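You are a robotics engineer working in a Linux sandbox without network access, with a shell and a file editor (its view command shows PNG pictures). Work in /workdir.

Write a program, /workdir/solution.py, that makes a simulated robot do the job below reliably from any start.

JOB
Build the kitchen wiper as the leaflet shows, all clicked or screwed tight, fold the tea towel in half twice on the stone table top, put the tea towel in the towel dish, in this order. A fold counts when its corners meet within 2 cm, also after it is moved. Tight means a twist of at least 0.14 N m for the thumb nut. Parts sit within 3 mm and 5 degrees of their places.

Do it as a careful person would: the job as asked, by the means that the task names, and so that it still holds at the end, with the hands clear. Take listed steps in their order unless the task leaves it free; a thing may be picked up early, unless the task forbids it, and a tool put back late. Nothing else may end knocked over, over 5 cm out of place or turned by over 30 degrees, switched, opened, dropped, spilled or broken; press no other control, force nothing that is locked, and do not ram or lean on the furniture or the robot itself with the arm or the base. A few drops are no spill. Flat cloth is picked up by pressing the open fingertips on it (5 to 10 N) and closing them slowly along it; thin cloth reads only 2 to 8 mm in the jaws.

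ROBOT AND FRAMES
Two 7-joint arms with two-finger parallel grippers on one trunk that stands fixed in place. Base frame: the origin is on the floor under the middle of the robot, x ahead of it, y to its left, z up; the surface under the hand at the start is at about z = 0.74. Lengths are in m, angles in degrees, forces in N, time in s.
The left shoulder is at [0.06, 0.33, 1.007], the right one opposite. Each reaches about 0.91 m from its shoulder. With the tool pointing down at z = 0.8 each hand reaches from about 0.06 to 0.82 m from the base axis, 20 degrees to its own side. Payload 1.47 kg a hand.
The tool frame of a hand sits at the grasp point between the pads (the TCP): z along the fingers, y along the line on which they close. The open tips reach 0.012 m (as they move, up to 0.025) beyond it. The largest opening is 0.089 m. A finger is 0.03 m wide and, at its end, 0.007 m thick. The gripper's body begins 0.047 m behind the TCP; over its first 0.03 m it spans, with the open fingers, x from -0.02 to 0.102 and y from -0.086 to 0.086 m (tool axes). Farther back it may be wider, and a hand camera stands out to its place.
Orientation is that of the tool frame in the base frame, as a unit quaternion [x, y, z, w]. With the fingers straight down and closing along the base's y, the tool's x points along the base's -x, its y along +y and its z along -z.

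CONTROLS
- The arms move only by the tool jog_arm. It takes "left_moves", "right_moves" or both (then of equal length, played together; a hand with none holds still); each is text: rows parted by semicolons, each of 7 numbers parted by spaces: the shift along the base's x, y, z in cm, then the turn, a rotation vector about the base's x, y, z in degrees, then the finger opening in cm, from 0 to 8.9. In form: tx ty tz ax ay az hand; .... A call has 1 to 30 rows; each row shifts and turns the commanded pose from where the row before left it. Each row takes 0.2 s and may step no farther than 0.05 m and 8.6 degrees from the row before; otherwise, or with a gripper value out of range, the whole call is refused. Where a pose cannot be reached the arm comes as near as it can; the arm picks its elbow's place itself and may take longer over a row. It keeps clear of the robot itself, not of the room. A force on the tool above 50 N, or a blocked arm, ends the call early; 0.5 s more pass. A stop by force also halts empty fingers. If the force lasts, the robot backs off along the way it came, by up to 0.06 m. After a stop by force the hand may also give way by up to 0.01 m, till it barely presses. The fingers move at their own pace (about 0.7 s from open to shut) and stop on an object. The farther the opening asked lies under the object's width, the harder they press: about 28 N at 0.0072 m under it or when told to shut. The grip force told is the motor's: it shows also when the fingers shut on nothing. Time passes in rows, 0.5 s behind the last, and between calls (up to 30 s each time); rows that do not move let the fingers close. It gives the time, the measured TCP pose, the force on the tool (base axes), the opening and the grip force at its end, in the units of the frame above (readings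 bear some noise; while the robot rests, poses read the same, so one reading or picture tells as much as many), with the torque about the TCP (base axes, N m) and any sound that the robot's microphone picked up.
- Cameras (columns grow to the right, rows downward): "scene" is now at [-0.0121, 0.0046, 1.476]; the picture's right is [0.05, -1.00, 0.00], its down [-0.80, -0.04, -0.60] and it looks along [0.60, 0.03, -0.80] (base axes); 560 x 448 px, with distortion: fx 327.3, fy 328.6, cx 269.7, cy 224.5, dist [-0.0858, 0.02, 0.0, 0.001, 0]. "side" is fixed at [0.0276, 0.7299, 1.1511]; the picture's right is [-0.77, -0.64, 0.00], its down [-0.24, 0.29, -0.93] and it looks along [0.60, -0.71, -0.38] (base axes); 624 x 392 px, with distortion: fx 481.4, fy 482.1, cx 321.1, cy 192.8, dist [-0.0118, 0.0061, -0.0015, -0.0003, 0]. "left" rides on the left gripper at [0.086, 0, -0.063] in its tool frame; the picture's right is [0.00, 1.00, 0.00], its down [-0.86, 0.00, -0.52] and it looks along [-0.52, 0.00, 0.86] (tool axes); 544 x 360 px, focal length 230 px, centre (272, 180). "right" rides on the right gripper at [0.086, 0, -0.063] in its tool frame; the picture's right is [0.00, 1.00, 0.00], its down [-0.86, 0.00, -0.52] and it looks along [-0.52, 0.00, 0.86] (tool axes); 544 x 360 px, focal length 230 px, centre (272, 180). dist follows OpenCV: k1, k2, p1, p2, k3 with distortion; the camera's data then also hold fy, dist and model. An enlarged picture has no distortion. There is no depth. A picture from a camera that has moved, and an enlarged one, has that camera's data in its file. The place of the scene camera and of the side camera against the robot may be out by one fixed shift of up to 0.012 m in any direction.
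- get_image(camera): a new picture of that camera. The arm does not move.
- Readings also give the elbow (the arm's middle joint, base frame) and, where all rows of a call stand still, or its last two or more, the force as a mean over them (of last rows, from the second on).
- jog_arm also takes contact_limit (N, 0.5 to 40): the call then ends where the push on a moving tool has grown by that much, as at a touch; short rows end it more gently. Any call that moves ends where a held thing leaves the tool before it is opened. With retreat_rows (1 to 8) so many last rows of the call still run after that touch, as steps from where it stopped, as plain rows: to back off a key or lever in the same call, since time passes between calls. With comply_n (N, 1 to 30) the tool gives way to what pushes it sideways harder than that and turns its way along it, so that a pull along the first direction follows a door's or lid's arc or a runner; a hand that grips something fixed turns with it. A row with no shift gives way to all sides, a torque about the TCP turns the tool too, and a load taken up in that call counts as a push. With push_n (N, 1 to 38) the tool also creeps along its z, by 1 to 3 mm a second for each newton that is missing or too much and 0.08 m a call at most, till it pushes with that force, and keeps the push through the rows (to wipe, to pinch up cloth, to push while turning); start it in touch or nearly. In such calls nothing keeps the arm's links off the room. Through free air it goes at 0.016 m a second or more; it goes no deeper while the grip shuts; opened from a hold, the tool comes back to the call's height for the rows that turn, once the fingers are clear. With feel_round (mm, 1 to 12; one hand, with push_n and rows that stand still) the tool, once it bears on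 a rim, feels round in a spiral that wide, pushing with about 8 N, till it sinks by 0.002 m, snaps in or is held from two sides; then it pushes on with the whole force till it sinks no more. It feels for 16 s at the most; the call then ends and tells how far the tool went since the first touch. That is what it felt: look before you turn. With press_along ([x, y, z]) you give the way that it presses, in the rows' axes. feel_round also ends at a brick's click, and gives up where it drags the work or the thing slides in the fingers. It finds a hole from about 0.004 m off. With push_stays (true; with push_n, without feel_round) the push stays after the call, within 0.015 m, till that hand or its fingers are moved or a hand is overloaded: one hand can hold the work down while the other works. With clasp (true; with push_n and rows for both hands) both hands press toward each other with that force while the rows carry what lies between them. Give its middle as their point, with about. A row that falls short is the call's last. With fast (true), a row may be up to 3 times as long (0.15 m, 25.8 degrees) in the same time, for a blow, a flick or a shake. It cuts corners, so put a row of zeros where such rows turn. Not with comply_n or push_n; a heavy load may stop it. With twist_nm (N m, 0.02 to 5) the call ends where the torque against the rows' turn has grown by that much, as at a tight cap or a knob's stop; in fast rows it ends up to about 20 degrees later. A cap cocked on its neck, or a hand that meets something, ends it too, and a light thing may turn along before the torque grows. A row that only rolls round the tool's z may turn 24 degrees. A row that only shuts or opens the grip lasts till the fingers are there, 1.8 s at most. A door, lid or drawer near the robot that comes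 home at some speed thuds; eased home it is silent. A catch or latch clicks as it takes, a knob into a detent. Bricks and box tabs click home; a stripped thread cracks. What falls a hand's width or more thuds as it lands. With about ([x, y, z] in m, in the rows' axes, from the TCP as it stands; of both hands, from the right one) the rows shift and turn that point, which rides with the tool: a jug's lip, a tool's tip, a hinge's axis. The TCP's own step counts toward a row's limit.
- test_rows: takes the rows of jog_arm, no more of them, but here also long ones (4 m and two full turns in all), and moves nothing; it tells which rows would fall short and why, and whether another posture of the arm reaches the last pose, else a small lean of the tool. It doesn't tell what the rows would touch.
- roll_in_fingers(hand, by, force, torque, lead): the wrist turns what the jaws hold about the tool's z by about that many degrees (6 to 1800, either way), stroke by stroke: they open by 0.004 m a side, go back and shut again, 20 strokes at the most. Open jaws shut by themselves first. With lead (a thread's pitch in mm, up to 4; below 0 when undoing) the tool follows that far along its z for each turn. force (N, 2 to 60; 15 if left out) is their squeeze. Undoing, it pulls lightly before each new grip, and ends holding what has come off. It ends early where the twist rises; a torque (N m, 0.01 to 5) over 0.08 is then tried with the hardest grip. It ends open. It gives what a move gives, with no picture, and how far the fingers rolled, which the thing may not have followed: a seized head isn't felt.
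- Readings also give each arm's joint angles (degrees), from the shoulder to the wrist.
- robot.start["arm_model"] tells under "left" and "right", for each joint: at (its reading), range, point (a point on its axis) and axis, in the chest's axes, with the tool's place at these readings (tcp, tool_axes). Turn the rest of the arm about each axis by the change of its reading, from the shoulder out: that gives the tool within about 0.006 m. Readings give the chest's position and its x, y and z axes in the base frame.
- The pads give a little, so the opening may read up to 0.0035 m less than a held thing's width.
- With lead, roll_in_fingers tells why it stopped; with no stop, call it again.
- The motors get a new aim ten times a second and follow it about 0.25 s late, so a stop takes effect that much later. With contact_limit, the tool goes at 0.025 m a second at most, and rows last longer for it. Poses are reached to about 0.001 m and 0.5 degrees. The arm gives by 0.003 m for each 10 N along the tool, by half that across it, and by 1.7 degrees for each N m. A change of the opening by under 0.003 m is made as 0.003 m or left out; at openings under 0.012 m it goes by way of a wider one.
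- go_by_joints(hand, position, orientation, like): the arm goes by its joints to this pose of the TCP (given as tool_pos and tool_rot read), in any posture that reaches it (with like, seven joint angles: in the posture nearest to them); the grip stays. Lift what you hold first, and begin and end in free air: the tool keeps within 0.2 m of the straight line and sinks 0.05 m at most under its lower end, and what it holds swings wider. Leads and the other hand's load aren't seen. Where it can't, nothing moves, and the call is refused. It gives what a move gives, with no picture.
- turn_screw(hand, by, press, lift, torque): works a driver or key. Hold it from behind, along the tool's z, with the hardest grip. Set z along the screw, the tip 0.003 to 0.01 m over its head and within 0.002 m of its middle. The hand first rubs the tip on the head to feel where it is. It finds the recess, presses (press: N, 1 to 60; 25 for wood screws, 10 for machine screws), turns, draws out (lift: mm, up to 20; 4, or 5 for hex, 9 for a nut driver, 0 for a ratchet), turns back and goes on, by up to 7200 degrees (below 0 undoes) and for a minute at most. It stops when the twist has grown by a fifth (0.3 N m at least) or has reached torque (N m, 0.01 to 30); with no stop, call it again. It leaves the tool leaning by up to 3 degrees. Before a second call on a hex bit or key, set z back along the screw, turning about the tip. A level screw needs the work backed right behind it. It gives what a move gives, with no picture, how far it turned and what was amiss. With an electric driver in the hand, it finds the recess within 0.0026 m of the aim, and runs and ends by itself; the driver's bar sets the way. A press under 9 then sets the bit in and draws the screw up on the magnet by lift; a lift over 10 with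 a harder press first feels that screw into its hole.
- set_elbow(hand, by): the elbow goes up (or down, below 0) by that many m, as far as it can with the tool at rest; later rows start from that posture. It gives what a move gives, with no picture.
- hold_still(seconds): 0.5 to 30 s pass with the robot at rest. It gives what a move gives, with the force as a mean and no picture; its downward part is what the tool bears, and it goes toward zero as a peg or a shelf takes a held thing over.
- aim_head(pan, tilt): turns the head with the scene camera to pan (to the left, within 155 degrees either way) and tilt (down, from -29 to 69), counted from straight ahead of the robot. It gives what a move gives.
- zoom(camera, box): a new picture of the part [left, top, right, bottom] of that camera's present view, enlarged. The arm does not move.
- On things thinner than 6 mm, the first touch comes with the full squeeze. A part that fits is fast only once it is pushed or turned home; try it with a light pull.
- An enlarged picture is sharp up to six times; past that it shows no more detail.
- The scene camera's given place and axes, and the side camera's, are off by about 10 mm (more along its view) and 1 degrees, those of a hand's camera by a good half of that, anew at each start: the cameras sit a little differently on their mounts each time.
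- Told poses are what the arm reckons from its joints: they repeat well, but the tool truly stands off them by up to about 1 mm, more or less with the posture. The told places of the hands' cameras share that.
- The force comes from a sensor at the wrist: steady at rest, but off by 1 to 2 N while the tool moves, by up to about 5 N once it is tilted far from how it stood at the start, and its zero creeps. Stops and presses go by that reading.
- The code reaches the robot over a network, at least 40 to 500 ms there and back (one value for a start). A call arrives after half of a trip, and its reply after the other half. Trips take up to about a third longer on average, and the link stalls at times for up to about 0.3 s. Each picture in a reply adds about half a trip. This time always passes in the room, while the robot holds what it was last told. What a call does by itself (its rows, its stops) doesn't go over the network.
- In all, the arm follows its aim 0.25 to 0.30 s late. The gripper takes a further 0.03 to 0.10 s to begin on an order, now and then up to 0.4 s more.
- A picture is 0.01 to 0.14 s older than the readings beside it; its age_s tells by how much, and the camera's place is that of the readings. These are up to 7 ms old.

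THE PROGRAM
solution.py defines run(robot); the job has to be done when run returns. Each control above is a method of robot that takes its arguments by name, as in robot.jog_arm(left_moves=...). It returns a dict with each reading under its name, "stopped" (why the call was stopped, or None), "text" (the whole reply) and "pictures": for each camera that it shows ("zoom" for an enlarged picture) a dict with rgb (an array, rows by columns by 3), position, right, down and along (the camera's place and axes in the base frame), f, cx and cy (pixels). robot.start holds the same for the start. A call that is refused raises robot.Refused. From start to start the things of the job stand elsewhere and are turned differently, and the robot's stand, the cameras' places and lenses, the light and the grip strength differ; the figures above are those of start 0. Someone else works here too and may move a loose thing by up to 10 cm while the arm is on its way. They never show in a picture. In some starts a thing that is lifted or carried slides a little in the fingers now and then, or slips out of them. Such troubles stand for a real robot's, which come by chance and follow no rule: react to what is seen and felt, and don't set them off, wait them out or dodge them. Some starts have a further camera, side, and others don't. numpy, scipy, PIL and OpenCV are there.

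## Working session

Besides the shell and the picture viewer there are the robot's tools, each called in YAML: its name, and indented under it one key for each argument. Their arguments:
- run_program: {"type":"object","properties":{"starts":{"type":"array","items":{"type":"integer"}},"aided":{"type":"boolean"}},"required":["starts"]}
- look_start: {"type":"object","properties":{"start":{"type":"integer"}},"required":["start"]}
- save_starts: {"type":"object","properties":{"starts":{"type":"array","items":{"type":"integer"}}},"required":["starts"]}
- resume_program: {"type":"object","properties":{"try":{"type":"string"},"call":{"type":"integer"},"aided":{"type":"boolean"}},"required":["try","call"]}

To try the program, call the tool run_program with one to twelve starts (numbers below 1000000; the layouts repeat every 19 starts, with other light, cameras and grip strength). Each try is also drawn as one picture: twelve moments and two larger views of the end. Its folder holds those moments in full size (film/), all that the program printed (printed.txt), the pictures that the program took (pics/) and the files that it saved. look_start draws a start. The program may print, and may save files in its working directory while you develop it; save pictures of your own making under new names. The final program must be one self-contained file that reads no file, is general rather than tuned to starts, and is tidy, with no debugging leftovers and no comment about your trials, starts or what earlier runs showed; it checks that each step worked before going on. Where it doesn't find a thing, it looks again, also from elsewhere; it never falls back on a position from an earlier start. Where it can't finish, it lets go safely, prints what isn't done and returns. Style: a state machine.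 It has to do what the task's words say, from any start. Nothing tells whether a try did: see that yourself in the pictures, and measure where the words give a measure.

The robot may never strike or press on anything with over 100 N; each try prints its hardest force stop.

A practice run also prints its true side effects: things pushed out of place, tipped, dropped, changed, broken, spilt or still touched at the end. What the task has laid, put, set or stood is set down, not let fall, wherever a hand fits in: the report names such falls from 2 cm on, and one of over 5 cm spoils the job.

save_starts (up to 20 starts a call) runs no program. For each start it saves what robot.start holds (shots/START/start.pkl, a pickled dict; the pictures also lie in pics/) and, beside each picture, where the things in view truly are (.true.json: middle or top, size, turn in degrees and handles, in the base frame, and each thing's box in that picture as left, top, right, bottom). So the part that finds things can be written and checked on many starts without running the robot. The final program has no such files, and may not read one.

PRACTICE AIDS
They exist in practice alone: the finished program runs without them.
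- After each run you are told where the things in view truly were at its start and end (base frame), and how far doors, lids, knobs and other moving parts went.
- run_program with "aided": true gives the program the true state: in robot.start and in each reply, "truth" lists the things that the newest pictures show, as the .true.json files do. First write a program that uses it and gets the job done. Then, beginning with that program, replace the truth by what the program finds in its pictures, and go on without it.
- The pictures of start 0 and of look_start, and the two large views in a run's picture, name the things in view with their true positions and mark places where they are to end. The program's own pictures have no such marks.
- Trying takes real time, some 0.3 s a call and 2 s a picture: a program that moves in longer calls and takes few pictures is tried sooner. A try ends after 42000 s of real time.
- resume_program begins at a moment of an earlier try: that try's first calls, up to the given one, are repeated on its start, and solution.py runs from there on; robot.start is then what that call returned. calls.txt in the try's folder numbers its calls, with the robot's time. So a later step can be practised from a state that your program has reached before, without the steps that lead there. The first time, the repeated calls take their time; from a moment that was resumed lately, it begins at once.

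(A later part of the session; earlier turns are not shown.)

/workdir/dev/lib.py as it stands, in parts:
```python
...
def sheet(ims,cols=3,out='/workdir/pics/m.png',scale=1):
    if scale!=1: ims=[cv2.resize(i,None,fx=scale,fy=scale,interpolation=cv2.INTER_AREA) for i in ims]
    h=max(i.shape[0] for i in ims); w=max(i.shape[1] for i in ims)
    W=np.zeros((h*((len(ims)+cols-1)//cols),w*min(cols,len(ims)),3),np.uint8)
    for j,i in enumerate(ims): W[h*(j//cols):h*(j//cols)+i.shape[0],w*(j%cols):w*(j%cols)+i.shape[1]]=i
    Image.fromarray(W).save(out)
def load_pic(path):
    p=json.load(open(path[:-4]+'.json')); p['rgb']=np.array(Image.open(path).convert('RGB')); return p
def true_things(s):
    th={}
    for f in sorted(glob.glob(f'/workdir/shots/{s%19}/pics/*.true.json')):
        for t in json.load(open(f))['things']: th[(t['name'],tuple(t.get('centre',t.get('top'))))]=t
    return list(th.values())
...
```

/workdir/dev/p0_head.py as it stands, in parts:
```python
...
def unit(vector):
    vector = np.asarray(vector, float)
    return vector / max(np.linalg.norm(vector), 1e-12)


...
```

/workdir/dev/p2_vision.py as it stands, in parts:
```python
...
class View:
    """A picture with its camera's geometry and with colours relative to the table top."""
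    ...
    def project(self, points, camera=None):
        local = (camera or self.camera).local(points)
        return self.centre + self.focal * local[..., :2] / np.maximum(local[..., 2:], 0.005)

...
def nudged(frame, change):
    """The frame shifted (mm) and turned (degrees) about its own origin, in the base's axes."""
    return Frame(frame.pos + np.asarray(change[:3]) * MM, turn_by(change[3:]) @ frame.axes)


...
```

```bash
cd /workdir/dev; cat > t_env.py <<'E'
from lib import *
import time
ERR={1:([3.9165,-3.4291,2.039],[-0.3736,-0.0814,0.212]),11:([5.2413,2.1476,-5.5549],[0.2414,0.5357,0.1062]),15:([1.1827,-3.5818,1.2345],[-0.4951,0.1804,-0.2063]),17:([2.4671,-8.652,0.9857],[0.4105,0.36,0.4061]),4:([-2.8077,0.59,11.2158],[-0.313,-0.4417,-0.2255]),7:([-5.9652,-0.1632,-2.5418],[0.3332,-0.3606,-0.3254])}
def raised_points(views):
    sift=cv2.SIFT_create(contrastThreshold=0.02); feats=[]
    for v in views:
        k,d=sift.detectAndCompute(np.clip(v.colour[...,1]*140,0,255).astype(np.uint8),None)
        feats.append((np.array([p.pt for p in k]),d))
    out=[]
    for (a,(pa,da)),(b,(pb,db)) in itertools.combinations(zip(views,feats),2):
        if np.linalg.norm(a.camera.pos-b.camera.pos)<0.05: continue
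        m=[(x.queryIdx,x.trainIdx) for x,y in cv2.BFMatcher().knnMatch(da,db,2) if x.distance<0.8*y.distance]
        for i,j in m:
            ra,rb=[unit(v.camera.axes@np.r_[(p-v.centre)/v.focal,1]) for v,p in((a,pa[i]),(b,pb[j]))]
            t=np.linalg.lstsq(np.c_[ra,-rb],b.camera.pos-a.camera.pos,rcond=None)[0]
            A,B=a.camera.pos+t[0]*ra,b.camera.pos+t[1]*rb
            if t.min()>0.1 and np.linalg.norm(A-B)<0.003: out.append((A+B)/2)
    return np.array(out)
if __name__=='__main__':
  ims=[]
  for run in sorted(glob.glob('/workdir/runs/006_*')):
    s=int(run.split('start')[1]); E=nudged(NO_ERROR,sum(ERR[s],[]))
    pics=[load_pic(f) for f in sorted(glob.glob(run+'/pics/*zoom.png'))]
    V=[View(p,E,0.089) for p in pics[3:15]]
    t0=time.time(); P=raised_points(V); P=P[(P[:,2]>0.78)&(P[:,2]<1.2)&(P[:,0]>0.55)&(P[:,0]<1.15)]
    A=np.c_[np.ones(len(P)),P[:,1]-0.2,P[:,2]-0.74]
    c=optimize.least_squares(lambda c:A@c-P[:,0],[np.median(P[:,0]),0,0],loss='cauchy',f_scale=0.005).x
    k=abs(A@c-P[:,0])<0.006
    tt=[t for t in true_things(s) if 'stone' in t['name']][0]['top']
    print(s,len(P),k.sum(),c,'y',P[k,1].min().round(3),P[k,1].max().round(3),'z',P[k,2].max().round(3),tt,round(time.time()-t0,1))
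    # rectify leaflet
    for v in (V[2],V[3],V[6]):
        ys=np.arange(0.7,-0.2,-0.002); zs=np.arange(0.36,-0.03,-0.002)
        Q=np.stack(np.broadcast_arrays(c[0]+c[1]*(ys[None]-0.2)+c[2]*zs[:,None],ys[None],0.74+zs[:,None]),-1)
        uv=v.project(Q).astype(np.float32); im=cv2.remap(np.clip(v.colour*140,0,255).astype(np.uint8),uv[...,0],uv[...,1],1)
        for p in P[k]: cv2.circle(im,(int((0.7-p[1])/0.002),int((1.1-p[2])/0.002)),1,(0,255,0))
        ims.append(im)
  sheet(ims,3)
E
python3 t_env.py
```

```text
1 572 529 [ 0.8232 -0.1378  0.5862] y 0.018 0.372 z 0.94 [0.79, -0.05, 0.74] 0.9
11 523 492 [0.7129 0.0359 0.5843] y -0.024 0.387 z 0.999 [0.59, 0.0, 0.74] 0.7
15 649 628 [ 0.7608 -0.0297  0.5817] y 0.049 0.438 z 0.973 [0.64, 0.0, 0.74] 0.7
17 198 188 [0.8616 0.0538 0.5814] y 0.065 0.463 z 0.92 [0.74, -0.05, 0.74] 0.3
4 287 245 [ 0.8492 -0.0483  0.5897] y 0.106 0.428 z 0.89 [0.74, 0.0, 0.74] 0.4
7 333 313 [0.7973 0.0532 0.5873] y 0.016 0.271 z 0.947 [0.69, -0.15, 0.74] 0.5
```

View /workdir/pics/m.png

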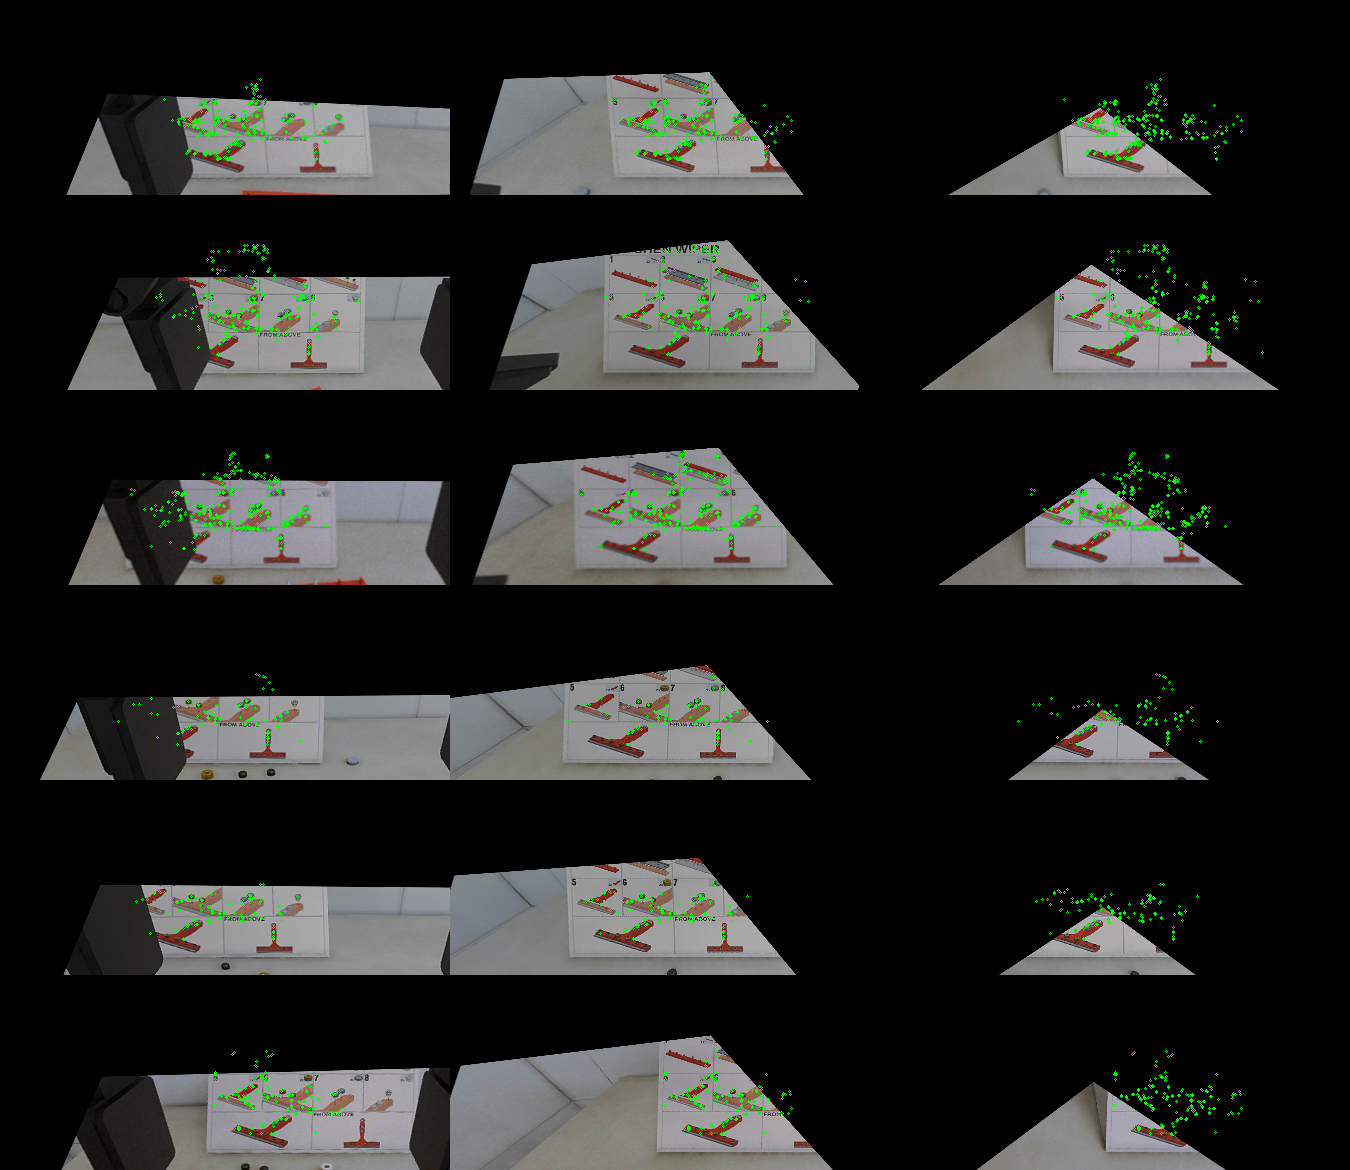

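```bash
cd /workdir; ls dev runs; wc -l dev/*.py
```

```text
dev:
g1.pkl
g2.pkl
geo.pkl
geo1.py
geo2.py
geo3.py
geo4.py
kin.py
lib.py
mont.py
p0_head.py
p1_motion.py
p2_vision.py
p3_parts.py
t_det.py
t_env.py
x1.py
x2.py
x3.py
x4.py
x_base.py

runs:
002_start7
003_start16
004_start17
005_start16
006_start1
006_start11
006_start15
006_start17
006_start4
006_start7
   67 dev/geo1.py
    9 dev/geo2.py
   19 dev/geo3.py
   36 dev/geo4.py
   20 dev/kin.py
   29 dev/lib.py
   13 dev/mont.py
   93 dev/p0_head.py
  174 dev/p1_motion.py
  221 dev/p2_vision.py
  283 dev/p3_parts.py
   21 dev/t_det.py
   38 dev/t_env.py
   25 dev/x1.py
   22 dev/x2.py
   35 dev/x3.py
   13 dev/x4.py
   40 dev/x_base.py
 1158 total
```

```bash
cd /workdir/dev; cat p0_head.py p1_motion.py
```

```text
"""Build the kitchen wiper, fold the tea towel twice and put it in the towel dish."""
import itertools
import math
from dataclasses import dataclass, field, replace

import cv2
import numpy as np
from scipy import ndimage, optimize
from scipy.spatial.transform import Rotation

TABLE_Z = 0.74
MM = 0.001
UP = np.array([0.0, 0.0, 1.0])


class Setback(Exception):
    """A step did not work; the state machine may look again and repeat it."""


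def unit(vector):
    vector = np.asarray(vector, float)
    return vector / max(np.linalg.norm(vector), 1e-12)


def distance(a, b):
    """Distance of two points as seen from above."""
    return math.hypot(a[0] - b[0], a[1] - b[1])


def wrap(angle, period=360.0):
    return (angle + period / 2) % period - period / 2


def heading(angle):
    return np.array([math.cos(math.radians(angle)), math.sin(math.radians(angle)), 0.0])


def bearing(vector):
    return math.degrees(math.atan2(vector[1], vector[0]))


def at_height(point, z):
    return np.array([point[0], point[1], z])


def turn_z(angle):
    return Rotation.from_euler("z", angle, degrees=True).as_matrix()


def turn_by(rotation_vector):
    return Rotation.from_rotvec(rotation_vector, degrees=True).as_matrix()


def rotation_vector(matrix):
    return Rotation.from_matrix(matrix).as_rotvec(degrees=True)


@dataclass(frozen=True)
class Frame:
    """Place and axes of a thing, a tool or a camera."""

    pos: np.ndarray
    axes: np.ndarray = field(default_factory=lambda: np.eye(3))

    @classmethod
    def level(cls, pos, yaw=0.0):
        return cls(np.array(pos, float), turn_z(yaw))

    @property
    def yaw(self):
        return bearing(self.axes[:, 0])

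    @property
    def tilt(self):
        return math.degrees(math.acos(min(1.0, abs(self.axes[2, 2]))))

    def world(self, points):
        return np.asarray(points, float) @ self.axes.T + self.pos

    def local(self, points):
        return (np.asarray(points, float) - self.pos) @ self.axes

    def inverse(self):
        return Frame(-self.pos @ self.axes, self.axes.T)

    def shifted(self, shift):
        return Frame(self.pos + shift, self.axes)

    def raised(self, height):
        return self.shifted(height * UP)

    def __matmul__(self, other):
        return Frame(self.world(other.pos), self.axes @ other.axes)


# ---------------------------------------------------------------- arms

FINGERS_DOWN = np.diag([-1.0, 1.0, -1.0])
WIDE_OPEN = 0.089
CAMERA_IN_TOOL = np.array([0.086, 0.0, -0.063])
ROW_SHIFT, ROW_TURN, MAX_ROWS = 0.045, 8.0, 30
ROLL_MARGIN = 28.0


def tool_frame(pos, yaw, lean=(0.0, 0.0, 0.0)):
    """Fingers down, the hand camera looking along `yaw`, then leant by a rotation vector."""
    return Frame(np.array(pos, float), turn_by(lean) @ turn_z(yaw) @ FINGERS_DOWN)


def yaw_and_lean(tool):
    fingers = tool.axes[:, 2]
    lean = unit(np.cross(-UP, fingers)) * math.degrees(math.acos(np.clip(-fingers[2], -1, 1)))
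    return bearing(-(turn_by(-lean) @ tool.axes)[:, 0]), lean


def lean_towards(direction, angle):
    """The lean that points the fingers this far out of the vertical, along a bearing."""
    return angle * heading(direction - 90.0)


def tip_length(opening):
    """How far the fingertips reach beyond the tool's grasp point."""
    return np.interp(opening, [0.0, 0.016, 0.03, 0.048, 0.07, 0.089],
                     [0.0247, 0.025, 0.0246, 0.023, 0.0186, 0.0122])


class Arm:
    """One arm with its gripper. It keeps track of the pose that it was last told."""

    def __init__(self, body, side):
        self.body, self.side = body, side
        self.model = {key: np.array(value, float)
                      for key, value in body.robot.start["arm_model"][side].items()}
        self.chest = Frame(np.array(body.readings["chest position"], float),
                           np.array(body.readings["chest axes"], float).T)
        self.shoulder = self.chest.world(self.model["point"][0])
        self.aim = self.pose
        self.opening = min(self.width, WIDE_OPEN)

    def reading(self, name):
        return self.body.readings[f"{self.side}_{name}"]

    @property
    def pose(self):
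        return Frame(np.array(self.reading("tool_pos"), float),
                     Rotation.from_quat(self.reading("tool_rot")).as_matrix())

    @property
    def width(self):
        return self.reading("grip_width")

    @property
    def force(self):
        return np.array(self.reading("contact_force"), float)

    def azimuth(self, point):
        return bearing(np.asarray(point) - self.shoulder)

    def roll(self, tool):
        """The hand's yaw against the arm's direction; the wrist cannot turn through 0."""
        return (yaw_and_lean(tool)[0] - self.azimuth(tool.world([0, 0, -0.25]))) % 360.0

    def spare_reach(self, tool):
        """How much farther the arm could stretch at this pose; below 0 it cannot take it."""
        if not ROLL_MARGIN <= self.roll(tool) <= 360.0 - ROLL_MARGIN:
            return -1.0
        fingers = tool.axes[:, 2]
        to_wrist = tool.pos - 0.247 * fingers - self.shoulder
        along = to_wrist @ fingers
        across = np.linalg.norm(to_wrist - along * fingers) - 0.076
        return 0.648 - math.hypot(along, across)

    def poses_between(self, start, goal, step):
        (yaw, lean), (goal_yaw, goal_lean) = yaw_and_lean(start), yaw_and_lean(goal)
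        turn = wrap(goal_yaw - yaw)
        turn += 360.0 * round((self.roll(goal) - self.roll(start) - turn) / 360.0)
        angle = math.hypot(turn, np.linalg.norm(goal_lean - lean)) * (1 + start.tilt / 200)
        count = max(1, math.ceil(np.linalg.norm(goal.pos - start.pos) / step),
                    math.ceil(angle / ROW_TURN))
        return [tool_frame(start.pos + t * (goal.pos - start.pos), yaw + t * turn,
                           lean + t * (goal_lean - lean))
                for t in np.arange(1, count + 1) / count]

    def path(self, goals, step=ROW_SHIFT):
        """Poses, a row apart, through the goals; each goal is held for a row."""
        poses = [self.aim]
        for goal in goals:
            poses += self.poses_between(poses[-1], goal, step) + [goal]
        return poses[1:-1]

    def rows(self, poses):
        text = []
        for before, after in zip([self.aim] + poses, poses):
            numbers = [*100 * (after.pos - before.pos),
                       *rotation_vector(after.axes @ before.axes.T), 100 * self.opening]
            text.append(" ".join(f"{number:.4f}" for number in numbers))
        return "; ".join(text)

    def move(self, *goals, step=ROW_SHIFT, opening=None, **options):
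        if opening is not None:
            self.opening = min(opening, WIDE_OPEN)
        return self.body.play({self: self.path(goals, step)}, **options)

    def stay(self, rows=1, opening=None, **options):
        if opening is not None:
            self.opening = min(opening, WIDE_OPEN)
        return self.body.play({self: [self.aim] * rows}, **options)

    def travel(self, goal, height, opening=None):
        """Up to the height, across, and down to the goal."""
        goals = []
        if self.aim.pos[2] < height - 2 * MM:
            goals.append(Frame(at_height(self.aim.pos, height), self.aim.axes))
        if goal.pos[2] < height - 2 * MM:
            goals.append(Frame(at_height(goal.pos, height), goal.axes))
        if opening is not None and goals and abs(opening - self.opening) > 3 * MM:
            self.move(goals.pop(0))
        reply = self.move(*goals, goal, opening=opening)
        if reply["stopped"] or np.linalg.norm(self.pose.pos - goal.pos) > 0.008:
            raise Setback(f"the {self.side} hand did not get where it was sent")

    def take_posture(self, goal):
        """Go to the goal by the joints, into the posture with the elbow up."""
        sign = self.model["axis"][0][2]
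        roll = self.roll(goal) - 180.0
        like = [sign * self.azimuth(goal.pos), 0.0, 0.0, 120.0, 0.0, 60.0, -sign * roll]
        self.body.call("go_by_joints", hand=self.side, position=goal.pos.tolist(), like=like,
                       orientation=Rotation.from_matrix(goal.axes).as_quat().tolist())
        self.aim = goal if np.linalg.norm(self.pose.pos - goal.pos) < 3 * MM else self.pose


class Body:
    """The robot's controls and its latest readings."""

    def __init__(self, robot):
        self.robot = robot
        self.readings = dict(robot.start)
        self.left, self.right = Arm(self, "left"), Arm(self, "right")
        self.arms = (self.left, self.right)

    def other(self, arm):
        return self.right if arm is self.left else self.left

    def call(self, control, **arguments):
        try:
            reply = getattr(self.robot, control)(**arguments)
        except self.robot.Refused as refusal:
            raise Setback(f"{control} was refused: {refusal}") from refusal
        self.readings.update(reply)
        return reply

    def play(self, paths, **options):
        """Play a list of poses for one arm or for both, until its end or a stop."""
        length = max(map(len, paths.values()))
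        paths = {arm: poses + poses[-1:] * (length - len(poses)) for arm, poses in paths.items()}
        for first in range(0, length, MAX_ROWS):
            parts = {arm: poses[first:first + MAX_ROWS] for arm, poses in paths.items()}
            moves = {f"{arm.side}_moves": arm.rows(poses) for arm, poses in parts.items()}
            reply = self.call("jog_arm", **moves, **options)
            for arm, poses in parts.items():
                arm.aim = poses[-1]
                astray = np.linalg.norm(arm.pose.pos - arm.aim.pos) > 4 * MM
                if reply["stopped"] or astray or "push_n" in options:
                    arm.aim = arm.pose
            if reply["stopped"]:
                break
        return reply
```

```bash
cd /workdir/dev; cat p2_vision.py
```

```text
# ---------------------------------------------------------------- pictures and outlines

CAMERA_AXES = np.array([[0.0, -0.8565, -0.5162], [1.0, 0.0, 0.0], [0.0, -0.5162, 0.8565]])
NOMINAL_MOUNT = Frame(CAMERA_IN_TOOL, CAMERA_AXES)
NO_ERROR = Frame(np.zeros(3))

# Mixes of red, green and blue that are high on a part and low round it. The table is (1, 1, 1).
RED, YELLOW, BLUE = (1.0, -1.0, 0.0), (0.5, 0.5, -1.0), (-1.2, 0.0, 2.0)
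BRIGHT, DARK = (0.33, 0.34, 0.33), (-0.33, -0.34, -0.33)


def ring(radius, z, x=0.0, y=0.0, count=32):
    """Points of a level circle; lengths in mm."""
    angles = np.linspace(0, 2 * np.pi, count, endpoint=False)
    return np.c_[x + radius * np.cos(angles), y + radius * np.sin(angles), np.full(count, z)] * MM


def turned(profile, x=0.0, y=0.0, count=32):
    """A convex solid of revolution from (radius, height) pairs in mm."""
    return np.vstack([ring(radius, z, x, y, count) for radius, z in profile])


def block(xs, ys, zs):
    """The corners of a box; lengths in mm."""
    return np.array(list(itertools.product(xs, ys, zs)), float) * MM


def gripper_blocks(opening):
    """Boxes round the fingers, their links and the gripper's body, in the tool frame."""
    half, tip = opening / 2 / MM, tip_length(opening) / MM
    blocks = [block((-40, 38), (-45, 45), (-120, -62))]
    for side in (-1, 1):
        blocks.append(block((-16, 16), (side * half, side * (half + 9)), (tip - 60, tip)))
        blocks.append(block((-17, 17), (side * (half + 4), side * (half + 30)), (-70, tip - 40)))
    return blocks


@dataclass
class Shape:
    """Convex solids whose outline shows in a picture, holes in them, and solids that only hide."""

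    solids: list
    mixes: tuple
    holes: list = field(default_factory=list)
    blinds: list = field(default_factory=list)

    @property
    def points(self):
        return np.vstack(self.solids + self.holes)


def inside_convex(polygon, points, margin):
    """Which points lie in a counter-clockwise convex polygon that is grown by the margin."""
    edges = np.roll(polygon, -1, axis=0) - polygon
    normals = np.c_[edges[:, 1], -edges[:, 0]] / (np.hypot(*edges.T)[:, None] + 1e-9)
    return (points @ normals.T - (polygon * normals).sum(axis=1)).max(axis=1) < margin


def hull_order(pixels):
    return cv2.convexHull(pixels.astype(np.float32), returnPoints=False)[:, 0]


class View:
    """A picture with its camera's geometry and with colours relative to the table top."""

    def __init__(self, picture, error=NO_ERROR, opening=None):
        axes = np.array([picture[axis] for axis in ("right", "down", "along")], float).T
        self.told = Frame(np.array(picture["position"], float),
                          Rotation.from_matrix(axes).as_matrix())
        self.camera = self.told @ error
        self.focal = float(picture["f"])
        self.centre = np.array([picture["cx"], picture["cy"]], float) - 0.5
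        self.rgb = np.asarray(picture["rgb"])[..., :3].astype(np.float32)
        self.size = np.array(self.rgb.shape[1::-1])
        self.tool = self.told @ NOMINAL_MOUNT.inverse()
        self.blinds = [] if opening is None else [self.tool.world(points)
                                                  for points in gripper_blocks(opening)]
        self.colour = self.rgb / self.table_colour()

    def table_colour(self):
        pixels = cv2.blur(self.rgb, (5, 5))[::4, ::4].reshape(-1, 3) + 1.0
        red, green, blue = pixels.T
        stone = (abs(red / green - 1.05) < 0.14) & (abs(blue / green - 0.89) < 0.13) & (green > 60)
        if stone.mean() < 0.02:
            return np.array([135.0, 130.0, 118.0], np.float32)
        return np.median(pixels[stone], axis=0)

    def project(self, points, camera=None):
        local = (camera or self.camera).local(points)
        return self.centre + self.focal * local[..., :2] / np.maximum(local[..., 2:], 0.005)

    def on_level(self, pixels, z):
        """Where the rays through these pixels meet a level plane."""
        flat = (np.asarray(pixels, float) - self.centre) / self.focal
        rays = np.concatenate([flat, np.ones_like(flat[..., :1])], axis=-1) @ self.camera.axes.T
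        return self.camera.pos + rays * (z - self.camera.pos[2]) / np.minimum(rays[..., 2:], -1e-3)

    def pixel_size(self, point):
        return self.camera.local(point)[2] / self.focal

    def hull(self, points):
        pixels = self.project(points)
        return pixels[hull_order(pixels)]

    def shows(self, pixels, blinds=(), border=2.0):
        """Which pixels lie in the picture and behind neither the gripper nor the blinds."""
        free = np.all((pixels > border) & (pixels < self.size - 1 - border), axis=1)
        for points in [*self.blinds, *blinds]:
            free &= ~inside_convex(self.hull(points), pixels, 3.0)
        return free

    def outline(self, shape, frame, blinds=(), count=260):
        """Points on a shape's visible outline, each as weights of two of the shape's points."""
        pieces = shape.solids + shape.holes
        pixels = self.project(frame.world(shape.points))
        firsts = np.cumsum([0] + [len(piece) for piece in pieces])
        loops = [first + hull_order(pixels[first:last]) for first, last in zip(firsts, firsts[1:])]
        start = np.concatenate(loops)
        end = np.concatenate([np.roll(loop, -1) for loop in loops])
        owner = np.concatenate([np.full(len(loop), index) for index, loop in enumerate(loops)])
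        edges = pixels[end] - pixels[start]
        lengths = np.hypot(*edges.T) + 1e-9
        marks = np.cumsum(lengths)
        along = np.arange(1.0, marks[-1], max(1.5, min(marks[-1] / count, 6.0)))
        edge = np.searchsorted(marks, along)
        share = (1 - (marks[edge] - along) / lengths[edge])[:, None]
        start, end, owner = start[edge], end[edge], owner[edge]
        normals = np.c_[edges[edge, 1], -edges[edge, 0]] / lengths[edge, None]
        normals[owner >= len(shape.solids)] *= -1
        places = self.project(frame.world(shape.points[start] * (1 - share)
                                          + shape.points[end] * share))
        keep = self.shows(places, [*blinds, *map(frame.world, shape.blinds)])
        for index, loop in enumerate(loops[:len(shape.solids)]):
            others = (owner != index) & (owner < len(shape.solids))
            keep &= ~(others & inside_convex(pixels[loop], places, 1.0))
        return start[keep], end[keep], share[keep], places[keep], normals[keep]

    def edges_near(self, places, normals, mixes, reach):
        """Along each normal, the offset and the height of the best step out of the part."""
        blur = max(0.8, reach / 10)
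        offsets = np.arange(-math.ceil(reach) - 1, math.ceil(reach) + 1.1, 0.5)
        grid = (places[:, None] + offsets[:, None] * normals[:, None]).astype(np.float32)
        profiles = cv2.remap(cv2.GaussianBlur(self.colour, (0, 0), blur), grid[..., 0],
                             grid[..., 1], cv2.INTER_LINEAR, borderMode=cv2.BORDER_REPLICATE)
        falls = (profiles[:, :-4] - profiles[:, 4:]) @ np.array(mixes).T
        falls, offsets = falls.max(axis=2) * (blur + 0.7), offsets[2:-2]
        best = np.argmax(falls[:, 1:-1] * (1 - 0.4 * (offsets[1:-1] / reach) ** 2), axis=1) + 1
        before, peak, after = (falls[np.arange(len(best)), best + k] for k in (-1, 0, 1))
        bend = np.minimum(before - 2 * peak + after, -1e-6)
        return offsets[best] + 0.5 * np.clip((before - after) / (2 * bend), -1, 1), peak


@dataclass
class Match:
    """Outline points of a shape and the edges that were found for them in one view."""

    view: View
    points: np.ndarray
    normals: np.ndarray
    targets: np.ndarray
    sought: int
    pixel: float

    @classmethod
    def find(cls, view, shape, frame, reach, blinds=()):
        start, end, share, places, normals = view.outline(shape, frame, blinds)
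        points = shape.points[start] * (1 - share) + shape.points[end] * share
        pixel = max(view.pixel_size(frame.world(shape.points.mean(axis=0))), 0.05 * MM)
        if len(points) == 0:
            return cls(view, points, normals, places, 0, pixel)
        offsets, heights = view.edges_near(places, normals, shape.mixes, max(reach / pixel, 2.0))
        clear = heights > 0.07
        targets = places + offsets[:, None] * normals
        return cls(view, points[clear], normals[clear], targets[clear], len(points), pixel)

    def misses(self, frame, camera=None):
        """How far the outline lies from the edges, in mm."""
        places = self.view.project(frame.world(self.points), camera)
        return ((places - self.targets) * self.normals).sum(axis=1) * self.pixel / MM

    def hits(self, frame):
        return int(np.sum(abs(self.misses(frame)) < max(0.45, 0.9 * self.pixel / MM)))


def nudged(frame, change):
    """The frame shifted (mm) and turned (degrees) about its own origin, in the base's axes."""
    return Frame(frame.pos + np.asarray(change[:3]) * MM, turn_by(change[3:]) @ frame.axes)


ON_TABLE = (30.0, 30.0, 0.0, 0.0, 0.0, 20.0)


def fit_shape(shape, frame, views, freedom=ON_TABLE, reach=4 * MM, blinds=()):
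    """Move a shape until its outline lies on the edges; returns its frame and the share that fits.

    `freedom` is the expected error of the guess in x, y, z (mm) and about x, y, z (degrees).
    """
    freedom = np.array(freedom, float)
    free = freedom > 0
    guess, values = frame, np.zeros(free.sum())

    def placed(values):
        change = np.zeros(6)
        change[free] = values
        return nudged(guess, change)

    def residuals(values):
        frame = placed(values)
        return np.concatenate([match.misses(frame) for match in matches]
                              + [0.5 * values / freedom[free]])

    for span in np.geomspace(reach, 0.7 * MM, 4):
        matches = [Match.find(view, shape, frame, span, blinds) for view in views]
        if sum(len(match.points) for match in matches) < 12:
            return frame, 0.0
        values = optimize.least_squares(residuals, values, loss="cauchy", max_nfev=25,
                                        f_scale=span / MM / 4).x
        frame = placed(values)
    return frame, sum(m.hits(frame) for m in matches) / sum(m.sought for m in matches)
```

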